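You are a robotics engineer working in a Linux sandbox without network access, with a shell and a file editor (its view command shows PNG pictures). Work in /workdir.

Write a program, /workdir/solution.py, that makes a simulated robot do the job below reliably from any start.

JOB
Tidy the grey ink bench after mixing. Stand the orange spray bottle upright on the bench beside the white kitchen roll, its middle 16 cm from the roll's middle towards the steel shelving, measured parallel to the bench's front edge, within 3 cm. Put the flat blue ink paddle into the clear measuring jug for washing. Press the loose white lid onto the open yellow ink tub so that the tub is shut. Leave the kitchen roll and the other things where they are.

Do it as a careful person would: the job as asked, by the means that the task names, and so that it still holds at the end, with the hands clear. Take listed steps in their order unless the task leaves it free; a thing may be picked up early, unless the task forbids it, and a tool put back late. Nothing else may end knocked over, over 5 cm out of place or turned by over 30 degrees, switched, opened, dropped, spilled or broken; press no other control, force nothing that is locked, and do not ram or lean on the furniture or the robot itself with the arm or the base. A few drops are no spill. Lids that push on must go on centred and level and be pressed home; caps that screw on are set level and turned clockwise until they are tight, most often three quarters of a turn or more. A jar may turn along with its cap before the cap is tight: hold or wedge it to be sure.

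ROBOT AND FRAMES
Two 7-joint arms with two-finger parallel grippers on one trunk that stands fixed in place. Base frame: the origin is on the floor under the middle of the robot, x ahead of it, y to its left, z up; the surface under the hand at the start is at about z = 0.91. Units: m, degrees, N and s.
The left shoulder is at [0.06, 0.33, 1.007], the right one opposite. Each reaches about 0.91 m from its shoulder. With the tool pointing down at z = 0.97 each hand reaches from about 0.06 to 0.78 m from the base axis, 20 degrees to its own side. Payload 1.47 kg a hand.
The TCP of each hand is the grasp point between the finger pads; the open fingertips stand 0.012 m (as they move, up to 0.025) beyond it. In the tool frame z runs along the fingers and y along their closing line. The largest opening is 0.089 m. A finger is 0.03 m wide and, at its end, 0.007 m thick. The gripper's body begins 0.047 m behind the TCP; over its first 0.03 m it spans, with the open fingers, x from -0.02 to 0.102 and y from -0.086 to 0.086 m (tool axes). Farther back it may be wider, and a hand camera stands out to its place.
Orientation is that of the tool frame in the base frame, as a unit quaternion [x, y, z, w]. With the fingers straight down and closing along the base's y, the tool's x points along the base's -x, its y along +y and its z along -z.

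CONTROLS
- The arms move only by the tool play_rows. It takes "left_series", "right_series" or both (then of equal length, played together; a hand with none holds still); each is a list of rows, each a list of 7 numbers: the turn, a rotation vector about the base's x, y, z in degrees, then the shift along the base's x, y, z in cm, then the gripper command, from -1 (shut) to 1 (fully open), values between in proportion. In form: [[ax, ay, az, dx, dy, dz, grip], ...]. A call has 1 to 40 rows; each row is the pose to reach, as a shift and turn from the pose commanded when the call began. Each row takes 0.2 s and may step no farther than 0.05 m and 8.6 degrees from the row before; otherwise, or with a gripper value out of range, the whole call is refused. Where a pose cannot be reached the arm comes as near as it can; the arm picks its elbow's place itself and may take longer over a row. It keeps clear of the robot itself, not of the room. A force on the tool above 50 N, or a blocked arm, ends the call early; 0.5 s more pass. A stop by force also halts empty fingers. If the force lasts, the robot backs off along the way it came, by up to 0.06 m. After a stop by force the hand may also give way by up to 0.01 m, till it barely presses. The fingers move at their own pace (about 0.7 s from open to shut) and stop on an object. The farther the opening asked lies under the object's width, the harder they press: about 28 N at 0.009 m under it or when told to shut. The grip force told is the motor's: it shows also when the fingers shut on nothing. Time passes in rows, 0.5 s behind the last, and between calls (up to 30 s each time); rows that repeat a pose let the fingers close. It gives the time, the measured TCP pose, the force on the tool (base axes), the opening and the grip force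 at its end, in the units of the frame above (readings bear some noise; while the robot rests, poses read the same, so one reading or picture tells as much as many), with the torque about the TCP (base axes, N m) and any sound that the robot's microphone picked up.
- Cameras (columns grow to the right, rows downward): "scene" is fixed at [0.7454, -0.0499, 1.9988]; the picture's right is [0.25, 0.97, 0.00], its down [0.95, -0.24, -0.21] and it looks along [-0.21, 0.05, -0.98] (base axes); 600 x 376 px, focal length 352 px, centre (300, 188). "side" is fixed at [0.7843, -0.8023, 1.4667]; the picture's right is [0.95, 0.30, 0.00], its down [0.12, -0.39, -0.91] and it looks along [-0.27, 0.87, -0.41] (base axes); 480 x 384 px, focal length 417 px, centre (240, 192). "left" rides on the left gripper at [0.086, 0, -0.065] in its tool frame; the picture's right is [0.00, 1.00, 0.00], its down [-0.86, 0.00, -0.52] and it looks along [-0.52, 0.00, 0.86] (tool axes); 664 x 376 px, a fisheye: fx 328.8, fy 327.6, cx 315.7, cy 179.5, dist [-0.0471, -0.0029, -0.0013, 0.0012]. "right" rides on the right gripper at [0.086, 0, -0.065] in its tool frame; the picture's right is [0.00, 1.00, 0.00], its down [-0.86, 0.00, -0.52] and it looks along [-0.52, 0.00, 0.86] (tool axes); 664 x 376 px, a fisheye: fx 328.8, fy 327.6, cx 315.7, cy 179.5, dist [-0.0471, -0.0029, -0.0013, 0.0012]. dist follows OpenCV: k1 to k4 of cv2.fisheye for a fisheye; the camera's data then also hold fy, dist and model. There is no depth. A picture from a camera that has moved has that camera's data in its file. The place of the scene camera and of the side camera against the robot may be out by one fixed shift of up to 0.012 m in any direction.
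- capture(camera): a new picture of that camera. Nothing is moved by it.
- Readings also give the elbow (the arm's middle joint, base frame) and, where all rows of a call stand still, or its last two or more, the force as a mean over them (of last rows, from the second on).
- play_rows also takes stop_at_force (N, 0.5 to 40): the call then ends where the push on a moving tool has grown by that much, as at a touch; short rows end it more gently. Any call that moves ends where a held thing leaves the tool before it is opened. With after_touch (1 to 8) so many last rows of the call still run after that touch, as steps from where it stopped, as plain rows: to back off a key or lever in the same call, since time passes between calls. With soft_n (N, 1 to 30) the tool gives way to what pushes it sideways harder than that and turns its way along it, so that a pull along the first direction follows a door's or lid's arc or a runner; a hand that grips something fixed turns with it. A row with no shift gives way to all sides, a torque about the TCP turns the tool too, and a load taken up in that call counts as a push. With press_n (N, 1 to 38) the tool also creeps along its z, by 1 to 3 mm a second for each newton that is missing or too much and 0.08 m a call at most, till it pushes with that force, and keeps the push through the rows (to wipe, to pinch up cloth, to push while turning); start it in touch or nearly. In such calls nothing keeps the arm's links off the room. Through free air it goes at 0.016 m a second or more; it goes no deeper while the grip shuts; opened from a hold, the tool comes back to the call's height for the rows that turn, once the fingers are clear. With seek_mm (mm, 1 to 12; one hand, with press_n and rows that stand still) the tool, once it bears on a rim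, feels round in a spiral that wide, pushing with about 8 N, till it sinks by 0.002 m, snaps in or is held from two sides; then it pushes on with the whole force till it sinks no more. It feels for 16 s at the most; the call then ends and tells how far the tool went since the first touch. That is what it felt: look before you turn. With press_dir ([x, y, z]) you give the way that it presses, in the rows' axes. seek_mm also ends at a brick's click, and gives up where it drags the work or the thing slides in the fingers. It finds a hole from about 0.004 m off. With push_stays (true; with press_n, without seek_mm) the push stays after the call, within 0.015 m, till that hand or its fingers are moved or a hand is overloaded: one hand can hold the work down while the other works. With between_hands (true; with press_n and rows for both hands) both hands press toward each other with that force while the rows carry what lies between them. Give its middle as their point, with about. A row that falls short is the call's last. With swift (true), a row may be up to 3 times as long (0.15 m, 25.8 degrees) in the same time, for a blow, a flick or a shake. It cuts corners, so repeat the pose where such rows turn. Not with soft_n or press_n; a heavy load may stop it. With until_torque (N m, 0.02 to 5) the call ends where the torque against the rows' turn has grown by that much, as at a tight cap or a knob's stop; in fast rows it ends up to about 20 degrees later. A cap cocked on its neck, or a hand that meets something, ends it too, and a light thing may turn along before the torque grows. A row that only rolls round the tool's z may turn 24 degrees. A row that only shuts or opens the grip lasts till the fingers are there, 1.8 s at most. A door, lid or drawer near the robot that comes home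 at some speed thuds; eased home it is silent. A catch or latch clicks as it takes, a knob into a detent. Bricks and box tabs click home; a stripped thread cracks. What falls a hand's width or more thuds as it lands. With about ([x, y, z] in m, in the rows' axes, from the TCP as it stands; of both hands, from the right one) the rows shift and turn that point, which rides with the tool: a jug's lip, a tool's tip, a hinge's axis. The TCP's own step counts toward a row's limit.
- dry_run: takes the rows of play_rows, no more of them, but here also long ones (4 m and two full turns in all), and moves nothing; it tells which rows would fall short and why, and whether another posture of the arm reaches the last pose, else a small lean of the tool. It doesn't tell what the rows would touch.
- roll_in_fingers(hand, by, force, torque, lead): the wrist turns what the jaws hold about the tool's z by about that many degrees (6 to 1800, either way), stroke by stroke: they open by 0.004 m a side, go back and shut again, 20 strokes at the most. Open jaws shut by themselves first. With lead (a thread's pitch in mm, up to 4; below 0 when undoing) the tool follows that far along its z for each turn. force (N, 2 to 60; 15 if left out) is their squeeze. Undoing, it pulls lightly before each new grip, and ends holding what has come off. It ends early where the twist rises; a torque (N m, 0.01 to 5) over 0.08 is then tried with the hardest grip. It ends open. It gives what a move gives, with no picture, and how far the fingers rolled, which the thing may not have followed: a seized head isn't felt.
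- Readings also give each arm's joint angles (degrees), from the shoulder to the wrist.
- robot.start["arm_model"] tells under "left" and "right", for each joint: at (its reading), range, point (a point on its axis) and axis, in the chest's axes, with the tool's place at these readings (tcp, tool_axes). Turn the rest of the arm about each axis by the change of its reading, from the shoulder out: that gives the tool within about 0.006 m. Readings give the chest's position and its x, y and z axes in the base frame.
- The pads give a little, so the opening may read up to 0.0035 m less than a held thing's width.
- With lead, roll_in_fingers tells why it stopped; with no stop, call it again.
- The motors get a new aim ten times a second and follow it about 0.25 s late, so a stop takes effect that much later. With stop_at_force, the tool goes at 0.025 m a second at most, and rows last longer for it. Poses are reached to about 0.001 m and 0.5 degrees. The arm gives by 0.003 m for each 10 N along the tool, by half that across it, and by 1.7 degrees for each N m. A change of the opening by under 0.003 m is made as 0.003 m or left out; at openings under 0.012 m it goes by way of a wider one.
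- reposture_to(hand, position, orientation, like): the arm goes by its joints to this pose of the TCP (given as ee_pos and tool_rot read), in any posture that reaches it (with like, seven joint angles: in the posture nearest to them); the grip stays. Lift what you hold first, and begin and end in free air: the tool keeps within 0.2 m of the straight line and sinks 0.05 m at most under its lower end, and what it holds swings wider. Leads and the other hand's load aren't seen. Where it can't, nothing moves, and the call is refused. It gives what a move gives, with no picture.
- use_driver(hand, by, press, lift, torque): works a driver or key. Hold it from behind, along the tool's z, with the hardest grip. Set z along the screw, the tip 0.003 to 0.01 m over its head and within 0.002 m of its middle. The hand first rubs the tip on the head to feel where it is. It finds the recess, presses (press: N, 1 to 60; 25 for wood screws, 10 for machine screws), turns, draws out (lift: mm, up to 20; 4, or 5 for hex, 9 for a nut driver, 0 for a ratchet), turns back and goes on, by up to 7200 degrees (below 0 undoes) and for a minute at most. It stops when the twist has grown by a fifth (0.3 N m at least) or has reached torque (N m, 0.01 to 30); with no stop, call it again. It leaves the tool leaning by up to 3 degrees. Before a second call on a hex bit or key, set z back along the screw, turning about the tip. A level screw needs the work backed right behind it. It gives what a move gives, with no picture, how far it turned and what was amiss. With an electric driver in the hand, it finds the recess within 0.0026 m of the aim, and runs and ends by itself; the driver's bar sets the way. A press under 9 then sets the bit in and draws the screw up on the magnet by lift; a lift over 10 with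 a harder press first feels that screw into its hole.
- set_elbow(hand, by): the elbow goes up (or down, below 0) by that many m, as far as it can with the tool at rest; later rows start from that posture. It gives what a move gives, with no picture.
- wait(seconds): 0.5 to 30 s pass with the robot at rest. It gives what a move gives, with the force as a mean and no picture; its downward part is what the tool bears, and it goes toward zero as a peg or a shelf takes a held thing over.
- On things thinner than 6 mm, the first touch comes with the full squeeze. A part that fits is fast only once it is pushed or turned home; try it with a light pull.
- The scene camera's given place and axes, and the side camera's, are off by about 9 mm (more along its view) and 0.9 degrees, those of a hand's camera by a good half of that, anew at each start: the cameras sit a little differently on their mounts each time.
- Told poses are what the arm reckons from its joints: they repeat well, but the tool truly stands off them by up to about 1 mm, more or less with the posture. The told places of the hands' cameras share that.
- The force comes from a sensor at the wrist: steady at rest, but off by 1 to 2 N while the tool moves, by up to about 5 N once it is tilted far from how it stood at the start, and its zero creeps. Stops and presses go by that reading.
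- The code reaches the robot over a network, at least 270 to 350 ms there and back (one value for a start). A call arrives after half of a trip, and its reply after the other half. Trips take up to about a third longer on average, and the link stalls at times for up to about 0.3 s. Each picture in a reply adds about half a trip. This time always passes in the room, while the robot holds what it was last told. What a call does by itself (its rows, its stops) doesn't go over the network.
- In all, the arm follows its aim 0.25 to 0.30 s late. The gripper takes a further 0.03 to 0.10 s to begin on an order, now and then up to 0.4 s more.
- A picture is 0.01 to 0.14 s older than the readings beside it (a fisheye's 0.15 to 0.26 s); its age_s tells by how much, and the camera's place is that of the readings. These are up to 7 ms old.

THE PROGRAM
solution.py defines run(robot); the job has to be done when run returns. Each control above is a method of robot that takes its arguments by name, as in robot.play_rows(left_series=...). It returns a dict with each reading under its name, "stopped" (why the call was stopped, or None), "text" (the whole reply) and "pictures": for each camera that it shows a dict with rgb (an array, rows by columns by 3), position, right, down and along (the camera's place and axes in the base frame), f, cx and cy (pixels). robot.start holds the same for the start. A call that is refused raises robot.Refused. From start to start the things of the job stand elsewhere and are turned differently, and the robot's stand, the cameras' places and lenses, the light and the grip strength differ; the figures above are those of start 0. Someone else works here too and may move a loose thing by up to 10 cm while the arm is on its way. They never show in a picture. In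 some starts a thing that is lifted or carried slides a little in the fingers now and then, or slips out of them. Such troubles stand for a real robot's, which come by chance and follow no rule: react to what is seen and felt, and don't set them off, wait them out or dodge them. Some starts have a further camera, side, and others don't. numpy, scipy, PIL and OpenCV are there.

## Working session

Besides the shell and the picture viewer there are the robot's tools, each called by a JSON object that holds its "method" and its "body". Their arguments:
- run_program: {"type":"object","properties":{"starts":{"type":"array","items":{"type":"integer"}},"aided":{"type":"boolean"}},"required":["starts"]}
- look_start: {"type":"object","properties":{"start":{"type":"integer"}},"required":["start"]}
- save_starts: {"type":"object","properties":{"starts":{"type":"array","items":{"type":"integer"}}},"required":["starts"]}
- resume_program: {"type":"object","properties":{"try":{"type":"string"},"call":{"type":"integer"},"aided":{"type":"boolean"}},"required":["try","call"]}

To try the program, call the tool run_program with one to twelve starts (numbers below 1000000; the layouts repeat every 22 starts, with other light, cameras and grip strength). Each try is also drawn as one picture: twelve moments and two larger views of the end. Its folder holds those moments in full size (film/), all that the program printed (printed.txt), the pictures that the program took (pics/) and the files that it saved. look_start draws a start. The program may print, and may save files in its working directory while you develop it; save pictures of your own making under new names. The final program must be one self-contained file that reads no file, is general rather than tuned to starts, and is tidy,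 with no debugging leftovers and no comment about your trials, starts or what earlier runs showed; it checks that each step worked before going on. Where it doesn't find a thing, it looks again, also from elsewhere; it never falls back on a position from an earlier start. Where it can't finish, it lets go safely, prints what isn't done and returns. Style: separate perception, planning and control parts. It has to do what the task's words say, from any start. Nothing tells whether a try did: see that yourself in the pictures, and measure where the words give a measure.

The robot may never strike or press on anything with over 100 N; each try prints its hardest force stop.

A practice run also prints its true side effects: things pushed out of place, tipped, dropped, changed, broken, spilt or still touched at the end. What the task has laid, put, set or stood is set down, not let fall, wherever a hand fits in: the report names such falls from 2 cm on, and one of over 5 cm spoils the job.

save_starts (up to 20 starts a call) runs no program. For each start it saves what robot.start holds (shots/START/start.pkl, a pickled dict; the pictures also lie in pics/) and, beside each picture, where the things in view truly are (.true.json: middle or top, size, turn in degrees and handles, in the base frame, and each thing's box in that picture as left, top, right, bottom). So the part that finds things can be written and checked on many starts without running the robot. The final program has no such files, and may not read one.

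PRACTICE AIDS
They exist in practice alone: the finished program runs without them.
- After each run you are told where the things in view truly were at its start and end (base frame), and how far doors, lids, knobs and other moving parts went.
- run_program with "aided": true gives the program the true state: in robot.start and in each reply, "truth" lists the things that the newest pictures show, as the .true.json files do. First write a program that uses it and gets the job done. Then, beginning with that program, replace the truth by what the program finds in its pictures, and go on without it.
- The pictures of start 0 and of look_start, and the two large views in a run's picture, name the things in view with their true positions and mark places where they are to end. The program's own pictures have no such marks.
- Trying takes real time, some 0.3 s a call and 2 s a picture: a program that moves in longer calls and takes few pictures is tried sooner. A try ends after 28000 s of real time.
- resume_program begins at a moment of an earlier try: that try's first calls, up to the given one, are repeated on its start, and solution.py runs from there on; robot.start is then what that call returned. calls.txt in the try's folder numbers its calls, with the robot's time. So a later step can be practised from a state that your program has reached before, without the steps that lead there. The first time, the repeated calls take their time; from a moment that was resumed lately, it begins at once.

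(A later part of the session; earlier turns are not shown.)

{"method": "run_program", "body": {"starts": [110,111,112,113,114,115,116,117,118,119,120], "aided": true}}

```text
start 110: the program ran to its end; ended at 54 s after 19 calls; force stops 0; side effects: none; picture: runs/011_start110/film.png
truly, at the start (base frame, m): small spray bottle middle [0.826, -0.002, 0.932], turned 105.0 degrees; ink bench worktop top [0.638, 0.05, 0.91], turned -90.0 degrees; blue ink paddle middle [0.363, 0.08, 0.916], turned 90.0 degrees; measuring jug middle [0.717, -0.242, 0.982], turned 179.0 degrees; yellow ink tub middle [0.391, -0.145, 0.964], turned -159.0 degrees; yellow ink tub lid middle [0.478, 0.07, 0.915], turned 90.0 degrees; kitchen roll middle [0.652, 0.391, 1.025], turned 90.0 degrees; scrubbing brush middle [0.637, -0.014, 0.952], turned 89.0 degrees
truly, at the end (base frame, m): small spray bottle middle [0.826, -0.002, 0.932], turned 105.0 degrees; ink bench worktop top [0.638, 0.05, 0.91], turned -90.0 degrees; blue ink paddle middle [0.363, 0.08, 0.916], turned 90.0 degrees; measuring jug middle [0.717, -0.242, 0.982], turned 179.0 degrees; yellow ink tub middle [0.391, -0.145, 0.964], turned -159.0 degrees; yellow ink tub lid middle [0.478, 0.07, 0.915], turned 90.0 degrees; kitchen roll middle [0.652, 0.391, 1.025], turned 90.0 degrees; scrubbing brush middle [0.637, -0.014, 0.952], turned 89.0 degrees
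truly, parts that move: kitchen scale tare button slides from 0 (shut) to 2 (open) mm: -0 at the start, -0 to -0 on the way, -0 at the end
left 0.1 [ -6 -46   2 115   5  69  -4] dq 0 8.1
right 0.1 [ -7 -46   3 115   5  69  -4] dq 0 16.2
left 0.1 [-12  -9  11  83  -7  71  14] dq 1 23.5
right 0.1 [  0 -10  22  94   2  48   2] dq 1 28.9
right 0.1 [-10  -9  12  83  -5  71  13] dq 1 35.2
left 0.1 [  1 -10  20  93   2  49   3] dq 1 40.5
left 0.1 [ -4 -40  -9 102   5  89 -22] dq 1 46.7
right 0.1 [ 10 -22  27  95  13  80  -7] dq 2 52.1

start 111: the program ran to its end; ended at 54 s after 19 calls; force stops 0; side effects: none; picture: runs/011_start111/film.png
truly, at the start (base frame, m): small spray bottle middle [0.867, 0.133, 0.932], turned 91.0 degrees; ink bench worktop top [0.688, 0.05, 0.91], turned -90.0 degrees; blue ink paddle middle [0.435, 0.203, 0.916], turned 90.0 degrees; measuring jug middle [0.885, -0.122, 0.982], turned -101.0 degrees; yellow ink tub middle [0.5, -0.159, 0.964], turned -59.0 degrees
truly, at the end (base frame, m): small spray bottle middle [0.867, 0.133, 0.932], turned 91.0 degrees; ink bench worktop top [0.688, 0.05, 0.91], turned -90.0 degrees; blue ink paddle middle [0.435, 0.203, 0.916], turned 90.0 degrees; measuring jug middle [0.885, -0.122, 0.982], turned -101.0 degrees; yellow ink tub middle [0.5, -0.159, 0.964], turned -59.0 degrees; kitchen roll middle [0.682, 0.454, 1.025], turned 90.0 degrees; yellow ink tub lid middle [0.55, 0.193, 0.915], turned 90.0 degrees
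left 0.1 [ -8 -46   3 115   6  69  -5] dq 0 8.1
right 0.1 [ 12 -47  -5 115  -9  69   7] dq 2 16.2
left 0.1 [-15  -8  13  82  -6  72  14] dq 1 23.6
right 0.1 [ 20 -10   5  93  -4  49   6] dq 1 28.9
right 0.1 [  8  -8  -3  83 -10  72  15] dq 1 35.3
left 0.1 [ -1 -11  22  94   3  48   2] dq 1 40.7
left 0.1 [ -7 -40  -8 103   7  89 -23] dq 1 47.1
right 0.1 [ 32 -19  12  96   4  78  -1] dq 2 52.5

start 112: the program ran to its end; ended at 54 s after 19 calls; force stops 0; side effects: none; picture: runs/011_start112/film.png
truly, at the start (base frame, m): small spray bottle middle [0.767, 0.215, 0.932], turned 91.0 degrees; ink bench worktop top [0.588, 0.1, 0.91], turned -90.0 degrees; blue ink paddle middle [0.335, 0.285, 0.916], turned 90.0 degrees; measuring jug middle [0.544, -0.081, 0.982], turned -50.0 degrees; yellow ink tub middle [0.365, -0.076, 0.964], turned 89.0 degrees; yellow ink tub lid middle [0.45, 0.275, 0.915], turned 90.0 degrees; scrubbing brush middle [0.609, 0.191, 0.952], turned 89.0 degrees
truly, at the end (base frame, m): small spray bottle middle [0.767, 0.215, 0.932], turned 91.0 degrees; ink bench worktop top [0.588, 0.1, 0.91], turned -90.0 degrees; blue ink paddle middle [0.335, 0.285, 0.916], turned 90.0 degrees; measuring jug middle [0.544, -0.081, 0.982], turned -50.0 degrees; yellow ink tub middle [0.365, -0.076, 0.964], turned 89.0 degrees; kitchen roll middle [0.598, 0.518, 1.025], turned 90.0 degrees; yellow ink tub lid middle [0.45, 0.275, 0.915], turned 90.0 degrees; scrubbing brush middle [0.609, 0.191, 0.952], turned 89.0 degrees
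truly, parts that move: kitchen scale tare button slides from 0 (shut) to 2 (open) mm: -0 at the start, -0 to -0 on the way, -0 at the end
left 0.1 [ 18 -47  -7 115 -13  70  10] dq 1 8.0
right 0.1 [ -3 -46   1 115   2  69  -2] dq 1 16.1
left 0.1 [ 12  -8 -10  83 -12  72  17] dq 1 23.4
right 0.1 [  4 -10  18  94   1  48   3] dq 0 28.8
right 0.1 [-7 -9  9 83 -6 71 14] dq 1 35.0
left 0.1 [24 -9  1 93 -5 49  7] dq 1 40.4
left 0.1 [ 19 -43 -18 102  -8  89 -10] dq 3 46.7
right 0.1 [ 15 -21  24  96  10  79  -5] dq 1 52.1

start 113: the program ran to its end; ended at 54 s after 19 calls; force stops 0; side effects: none; picture: runs/011_start113/film.png
truly, at the start (base frame, m): small spray bottle middle [0.817, 0.127, 0.932], turned 91.0 degrees; ink bench worktop top [0.638, 0.05, 0.91], turned -90.0 degrees; blue ink paddle middle [0.385, 0.197, 0.916], turned 90.0 degrees; measuring jug middle [0.622, -0.2, 0.982], turned 168.0 degrees; yellow ink tub middle [0.531, 0.041, 0.964], turned -92.0 degrees
truly, at the end (base frame, m): small spray bottle middle [0.817, 0.127, 0.932], turned 91.0 degrees; ink bench worktop top [0.638, 0.05, 0.91], turned -90.0 degrees; blue ink paddle middle [0.385, 0.197, 0.916], turned 90.0 degrees; measuring jug middle [0.622, -0.2, 0.982], turned 168.0 degrees; yellow ink tub middle [0.531, 0.041, 0.964], turned -92.0 degrees; kitchen roll middle [0.625, 0.526, 1.025], turned 90.0 degrees; yellow ink tub lid middle [0.5, 0.187, 0.915], turned 90.0 degrees; scrubbing brush middle [0.659, 0.104, 0.952], turned 89.0 degrees
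truly, parts that move: kitchen scale tare button slides from 0 (shut) to 2 (open) mm: -0 at the start, -0 to -0 on the way, -0 at the end
left 0.1 [  1 -46   0 115  -1  69   0] dq 1 8.1
right 0.1 [ -4 -46   2 115   3  69  -2] dq 0 16.3
left 0.1 [-5 -8  5 83 -8 71 15] dq 0 23.6
right 0.1 [  3 -10  19  93   1  49   3] dq 1 28.9
right 0.1 [-7 -9 10 83 -6 71 13] dq 1 35.3
left 0.1 [  8 -10  15  93  -1  49   4] dq 0 40.6
left 0.1 [  3 -40 -12 102   1  89 -18] dq 0 46.9
right 0.1 [ 15 -21  24  96  11  79  -5] dq 1 52.2

start 114: the program ran to its end; ended at 54 s after 19 calls; force stops 0; side effects: none; picture: runs/011_start114/film.png
truly, at the start (base frame, m): small spray bottle middle [0.726, 0.045, 1.003], turned 56.0 degrees; ink bench worktop top [0.538, 0.05, 0.91], turned -90.0 degrees; blue ink paddle middle [0.285, 0.131, 0.916], turned 90.0 degrees; measuring jug middle [0.73, -0.032, 0.982], turned -156.0 degrees; yellow ink tub middle [0.413, -0.124, 0.964], turned -25.0 degrees; yellow ink tub lid middle [0.4, 0.121, 0.915], turned 90.0 degrees; scrubbing brush middle [0.554, 0.037, 0.952], turned 92.0 degrees; kitchen roll middle [0.528, 0.404, 1.025], turned 90.0 degrees; sponge middle [0.45, -0.37, 0.926]
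truly, at the end (base frame, m): small spray bottle middle [0.726, 0.045, 1.003], turned 56.0 degrees; ink bench worktop top [0.538, 0.05, 0.91], turned -90.0 degrees; blue ink paddle middle [0.285, 0.131, 0.916], turned 90.0 degrees; measuring jug middle [0.73, -0.032, 0.982], turned -156.0 degrees; yellow ink tub middle [0.413, -0.124, 0.964], turned -25.0 degrees; kitchen roll middle [0.528, 0.404, 1.025], turned 90.0 degrees; yellow ink tub lid middle [0.4, 0.121, 0.915], turned 90.0 degrees; scrubbing brush middle [0.554, 0.037, 0.952], turned 92.0 degrees
truly, parts that move: small spray bottle trigger turns from 0 (shut) to 20 (open) degrees: -0 at the start, -0 to -0 on the way, -0 at the end; kitchen scale tare button slides from 0 (shut) to 2 (open) mm: -0 at the start, -0 to -0 on the way, -0 at the end
left 0.1 [ -5 -46   2 115   4  69  -4] dq 0 8.0
right 0.1 [ -8 -46   4 115   6  69  -5] dq 0 16.2
left 0.1 [-12  -8  11  83  -7  71  14] dq 0 23.6
right 0.1 [ -2 -11  23  93   2  48   2] dq 1 29.0
right 0.1 [-12  -9  14  83  -5  71  13] dq 1 35.4
left 0.1 [  2 -10  21  93   1  49   4] dq 1 40.7
left 0.1 [ -4 -40 -10 103   5  89 -22] dq 1 47.1
right 0.1 [  8 -22  28  96  14  79  -8] dq 1 52.5

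start 115: the program ran to its end; ended at 54 s after 19 calls; force stops 0; side effects: none; picture: runs/011_start115/film.png
truly, at the start (base frame, m): small spray bottle middle [0.767, 0.163, 0.932], turned 91.0 degrees; ink bench worktop top [0.588, 0.1, 0.91], turned -90.0 degrees; blue ink paddle middle [0.34, 0.253, 0.916], turned 95.0 degrees; measuring jug middle [0.631, -0.103, 0.982], turned -70.0 degrees; yellow ink tub middle [0.389, -0.09, 0.964], turned -125.0 degrees; yellow ink tub lid middle [0.45, 0.223, 0.915], turned 90.0 degrees
truly, at the end (base frame, m): small spray bottle middle [0.767, 0.163, 0.932], turned 91.0 degrees; ink bench worktop top [0.588, 0.1, 0.91], turned -90.0 degrees; blue ink paddle middle [0.34, 0.253, 0.916], turned 95.0 degrees; measuring jug middle [0.631, -0.103, 0.982], turned -70.0 degrees; yellow ink tub middle [0.389, -0.09, 0.964], turned -125.0 degrees; kitchen roll middle [0.577, 0.488, 1.025], turned 90.0 degrees; yellow ink tub lid middle [0.45, 0.223, 0.915], turned 90.0 degrees; scrubbing brush middle [0.609, 0.139, 0.952], turned 89.0 degrees
truly, parts that move: kitchen scale tare button slides from 0 (shut) to 2 (open) mm: -0 at the start, -0 to -0 on the way, -0 at the end
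left 0.1 [  9 -46  -4 115  -7  69   5] dq 1 8.0
right 0.1 [ -3 -46   1 115   3  69  -2] dq 1 16.3
left 0.1 [  3  -8  -2  83 -10  71  16] dq 1 23.6
right 0.1 [  4 -10  19  94   0  48   4] dq 1 29.0
right 0.1 [-7 -9 10 83 -6 71 13] dq 1 35.3
left 0.1 [ 16 -10   8  93  -3  49   6] dq 0 40.8
left 0.1 [ 10 -42 -15 102  -3  89 -15] dq 1 47.1
right 0.1 [ 15 -21  23  96  11  79  -6] dq 1 52.5

start 116: the program ran to its end; ended at 55 s after 19 calls; force stops 0; side effects: none; picture: runs/011_start116/film.png
truly, at the start (base frame, m): small spray bottle middle [0.767, 0.121, 0.932], turned 91.0 degrees; ink bench worktop top [0.588, 0.05, 0.91], turned -90.0 degrees; blue ink paddle middle [0.335, 0.191, 0.916], turned 90.0 degrees; measuring jug middle [0.569, -0.103, 0.982], turned 97.0 degrees; yellow ink tub middle [0.371, -0.089, 0.964], turned 86.0 degrees; yellow ink tub lid middle [0.45, 0.181, 0.915], turned 90.0 degrees; scrubbing brush middle [0.609, 0.097, 0.952], turned 89.0 degrees
truly, at the end (base frame, m): small spray bottle middle [0.767, 0.121, 0.932], turned 91.0 degrees; ink bench worktop top [0.588, 0.05, 0.91], turned -90.0 degrees; blue ink paddle middle [0.335, 0.191, 0.916], turned 90.0 degrees; measuring jug middle [0.569, -0.103, 0.982], turned 97.0 degrees; yellow ink tub middle [0.371, -0.089, 0.964], turned 86.0 degrees; kitchen roll middle [0.593, 0.467, 1.025], turned 90.0 degrees; yellow ink tub lid middle [0.45, 0.181, 0.915], turned 90.0 degrees; scrubbing brush middle [0.609, 0.097, 0.952], turned 89.0 degrees
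truly, parts that move: kitchen scale tare button slides from 0 (shut) to 2 (open) mm: -0 at the start, -0 to -0 on the way, -0 at the end
left 0.1 [ -4 -46   2 115   3  69  -3] dq 0 8.1
right 0.1 [ -4 -46   2 115   3  69  -2] dq 0 16.3
left 0.1 [-11  -8  10  83  -7  71  14] dq 1 23.9
right 0.1 [  3 -10  19  93   1  49   3] dq 1 29.3
right 0.1 [-7 -9 10 84 -6 71 13] dq 1 35.8
left 0.1 [  3 -10  19  93   1  48   3] dq 1 41.2
left 0.1 [ -3 -40 -10 102   5  89 -21] dq 1 47.7
right 0.1 [ 15 -21  24  96  11  79  -6] dq 1 53.1

start 117: the program ran to its end; ended at 54 s after 19 calls; force stops 0; side effects: none; picture: runs/011_start117/film.png
truly, at the start (base frame, m): small spray bottle middle [0.767, 0.024, 0.932], turned 91.0 degrees; ink bench worktop top [0.588, 0.0, 0.91], turned -90.0 degrees; blue ink paddle middle [0.335, 0.094, 0.916], turned 90.0 degrees; measuring jug middle [0.821, -0.274, 0.982], turned 136.0 degrees; yellow ink tub middle [0.405, -0.223, 0.964], turned 172.0 degrees; yellow ink tub lid middle [0.45, 0.084, 0.915], turned 90.0 degrees; sponge middle [0.5, -0.42, 0.926]; scrubbing brush middle [0.609, 0.0, 0.952], turned 89.0 degrees
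truly, at the end (base frame, m): small spray bottle middle [0.767, 0.024, 0.932], turned 91.0 degrees; ink bench worktop top [0.588, 0.0, 0.91], turned -90.0 degrees; blue ink paddle middle [0.335, 0.094, 0.916], turned 90.0 degrees; measuring jug middle [0.821, -0.274, 0.982], turned 136.0 degrees; yellow ink tub middle [0.405, -0.223, 0.964], turned 172.0 degrees; yellow ink tub lid middle [0.45, 0.084, 0.915], turned 90.0 degrees; kitchen roll middle [0.597, 0.367, 1.025], turned 90.0 degrees; scrubbing brush middle [0.609, 0.0, 0.952], turned 89.0 degrees
truly, parts that move: kitchen scale tare button slides from 0 (shut) to 2 (open) mm: -0 at the start, -0 to -0 on the way, -0 at the end
left 0.2 [ -6 -46   3 115   5  69  -4] dq 0 8.1
right 0.1 [ 17 -47  -7 115 -12  70  10] dq 1 16.5
left 0.1 [-13  -8  12  83  -7  71  14] dq 1 23.9
right 0.1 [25 -9  0 93 -5 49  7] dq 1 29.3
right 0.1 [ 13  -9  -8  84 -10  71  16] dq 1 35.7
left 0.1 [  1 -11  21  94   2  48   2] dq 1 41.0
left 0.1 [ -5 -39  -9 102   6  89 -22] dq 1 47.5
right 0.1 [ 36 -19   9  96   3  78   0] dq 2 52.9

start 118: the program ran to its end; ended at 53 s after 19 calls; force stops 0; side effects: none; picture: runs/011_start118/film.png
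truly, at the start (base frame, m): small spray bottle middle [0.767, 0.135, 0.932], turned 91.0 degrees; ink bench worktop top [0.588, 0.05, 0.91], turned -90.0 degrees; blue ink paddle middle [0.334, 0.265, 0.916], turned 83.0 degrees; measuring jug middle [0.818, -0.021, 0.982], turned -34.0 degrees; yellow ink tub middle [0.356, -0.02, 0.964], turned 56.0 degrees; yellow ink tub lid middle [0.45, 0.195, 0.915], turned 90.0 degrees; kitchen roll middle [0.6, 0.44, 1.025], turned 90.0 degrees
truly, at the end (base frame, m): small spray bottle middle [0.767, 0.135, 0.932], turned 91.0 degrees; ink bench worktop top [0.588, 0.05, 0.91], turned -90.0 degrees; blue ink paddle middle [0.334, 0.265, 0.916], turned 83.0 degrees; measuring jug middle [0.818, -0.021, 0.982], turned -34.0 degrees; yellow ink tub middle [0.356, -0.02, 0.964], turned 56.0 degrees; kitchen roll middle [0.6, 0.44, 1.025], turned 90.0 degrees; yellow ink tub lid middle [0.45, 0.195, 0.915], turned 90.0 degrees; scrubbing brush middle [0.609, 0.112, 0.952], turned 89.0 degrees
truly, parts that move: kitchen scale tare button slides from 0 (shut) to 2 (open) mm: -0 at the start, -0 to -0 on the way, -0 at the end
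left 0.1 [  9 -46  -4 115  -6  69   5] dq 1 8.0
right 0.1 [ -6 -46   2 115   4  69  -3] dq 0 16.1
left 0.1 [  3  -8  -2  83 -10  71  16] dq 1 23.2
right 0.1 [  2 -10  20  93   2  48   3] dq 1 28.7
right 0.1 [-9 -8 11 83 -6 72 13] dq 1 35.0
left 0.1 [ 15 -10   8  93  -2  49   5] dq 0 40.4
left 0.1 [ 10 -42 -15 103  -3  88 -15] dq 1 46.6
right 0.1 [ 11 -22  26  96  12  78  -7] dq 1 51.9

start 119: the program ran to its end; ended at 55 s after 19 calls; force stops 0; side effects: none; picture: runs/011_start119/film.png
truly, at the start (base frame, m): small spray bottle middle [0.867, 0.077, 0.932], turned 91.0 degrees; ink bench worktop top [0.688, 0.05, 0.91], turned -90.0 degrees; blue ink paddle middle [0.52, 0.365, 0.916], turned -81.0 degrees; measuring jug middle [0.709, -0.194, 0.982], turned -42.0 degrees; yellow ink tub middle [0.482, -0.14, 0.964], turned -16.0 degrees
truly, at the end (base frame, m): small spray bottle middle [0.867, 0.077, 0.932], turned 91.0 degrees; ink bench worktop top [0.688, 0.05, 0.91], turned -90.0 degrees; blue ink paddle middle [0.52, 0.365, 0.916], turned -81.0 degrees; measuring jug middle [0.709, -0.194, 0.982], turned -42.0 degrees; yellow ink tub middle [0.482, -0.14, 0.964], turned -16.0 degrees; yellow ink tub lid middle [0.55, 0.137, 0.915], turned 90.0 degrees; kitchen roll middle [0.676, 0.411, 1.025], turned 90.0 degrees
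left 0.1 [ 10 -46  -4 115  -8  70   6] dq 1 8.0
right 0.1 [ -7 -46   3 115   5  69  -4] dq 0 16.3
left 0.1 [  5  -8  -4  83 -10  72  16] dq 1 23.9
right 0.1 [  0 -10  21  93   2  49   2] dq 1 29.3
right 0.1 [-10  -9  12  84  -6  71  13] dq 1 36.0
left 0.1 [ 17 -10   7  94  -3  48   6] dq 1 41.4
left 0.1 [ 11 -42 -15 102  -4  89 -14] dq 1 47.9
right 0.1 [ 10 -22  27  96  13  79  -7] dq 1 53.4

start 120: the program ran to its end; ended at 54 s after 19 calls; force stops 0; side effects: none; picture: runs/011_start120/film.png
truly, at the start (base frame, m): small spray bottle middle [0.816, -0.053, 0.932], turned 81.0 degrees; ink bench worktop top [0.638, 0.05, 0.91], turned -90.0 degrees; blue ink paddle middle [0.373, 0.245, 0.916], turned -77.0 degrees; measuring jug middle [0.82, -0.182, 0.982], turned 60.0 degrees; yellow ink tub middle [0.47, -0.11, 0.964], turned 90.0 degrees; kitchen roll middle [0.63, 0.295, 1.025], turned 90.0 degrees; yellow ink tub lid middle [0.5, 0.02, 0.915], turned 90.0 degrees
truly, at the end (base frame, m): small spray bottle middle [0.816, -0.053, 0.932], turned 81.0 degrees; ink bench worktop top [0.638, 0.05, 0.91], turned -90.0 degrees; blue ink paddle middle [0.373, 0.245, 0.916], turned -77.0 degrees; measuring jug middle [0.82, -0.182, 0.982], turned 60.0 degrees; yellow ink tub middle [0.47, -0.11, 0.964], turned 90.0 degrees; yellow ink tub lid middle [0.5, 0.02, 0.915], turned 90.0 degrees; kitchen roll middle [0.63, 0.295, 1.025], turned 90.0 degrees; scrubbing brush middle [0.659, -0.063, 0.952], turned 89.0 degrees
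truly, parts that move: kitchen scale tare button slides from 0 (shut) to 2 (open) mm: -0 at the start, -0 to -0 on the way, -0 at the end
left 0.1 [ 26 -48 -10 115 -19  72  15] dq 0 8.1
right 0.1 [  2 -46  -1 115  -1  69   1] dq 1 16.3
left 0.1 [ 22  -8 -18  82 -14  73  18] dq 2 23.7
right 0.1 [ 10 -10  14  94  -1  48   4] dq 0 29.1
right 0.1 [-1 -8  5 83 -8 71 14] dq 0 35.4
left 0.1 [ 33 -10  -7  93  -7  48   8] dq 2 40.8
left 0.1 [ 26 -45 -20 102 -13  90  -6] dq 2 47.1
right 0.1 [ 20 -20  20  95   9  79  -4] dq 1 52.5
```

```bash
cd /workdir; python3 -c "
import pickle,cv2,numpy as np
ims=[]
for s in range(110,121):
    d=pickle.load(open(f'runs/011_start{s}/survey.pkl','rb'))
    L={(t,c):p for t,c,p,st in d['log']}
    print(s,list(d['start']['pictures']),sorted(d['truth'])[:20].__len__())
    ims+=[cv2.resize(L[k]['rgb'][...,::-1],(498,282),interpolation=cv2.INTER_AREA) for k in [('home','scene'),('s2','right')]]
ims+=[ims[0]*0]*2
cv2.imwrite('dev/a.png',np.vstack([np.hstack(ims[i:i+4]) for i in range(0,24,4)]))
"
```

```text
110 ['scene', 'right', 'left', 'side'] 12
111 ['scene', 'right', 'left', 'side'] 11
112 ['scene', 'right', 'left', 'side'] 13
113 ['scene', 'right', 'left', 'side'] 12
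114 ['scene', 'right', 'left', 'side'] 14
115 ['scene', 'right', 'left', 'side'] 13
116 ['scene', 'right', 'left', 'side'] 12
117 ['scene', 'right', 'left', 'side'] 12
118 ['scene', 'right', 'left', 'side'] 12
119 ['scene', 'right', 'left', 'side'] 11
120 ['scene', 'right', 'left', 'side'] 12
```

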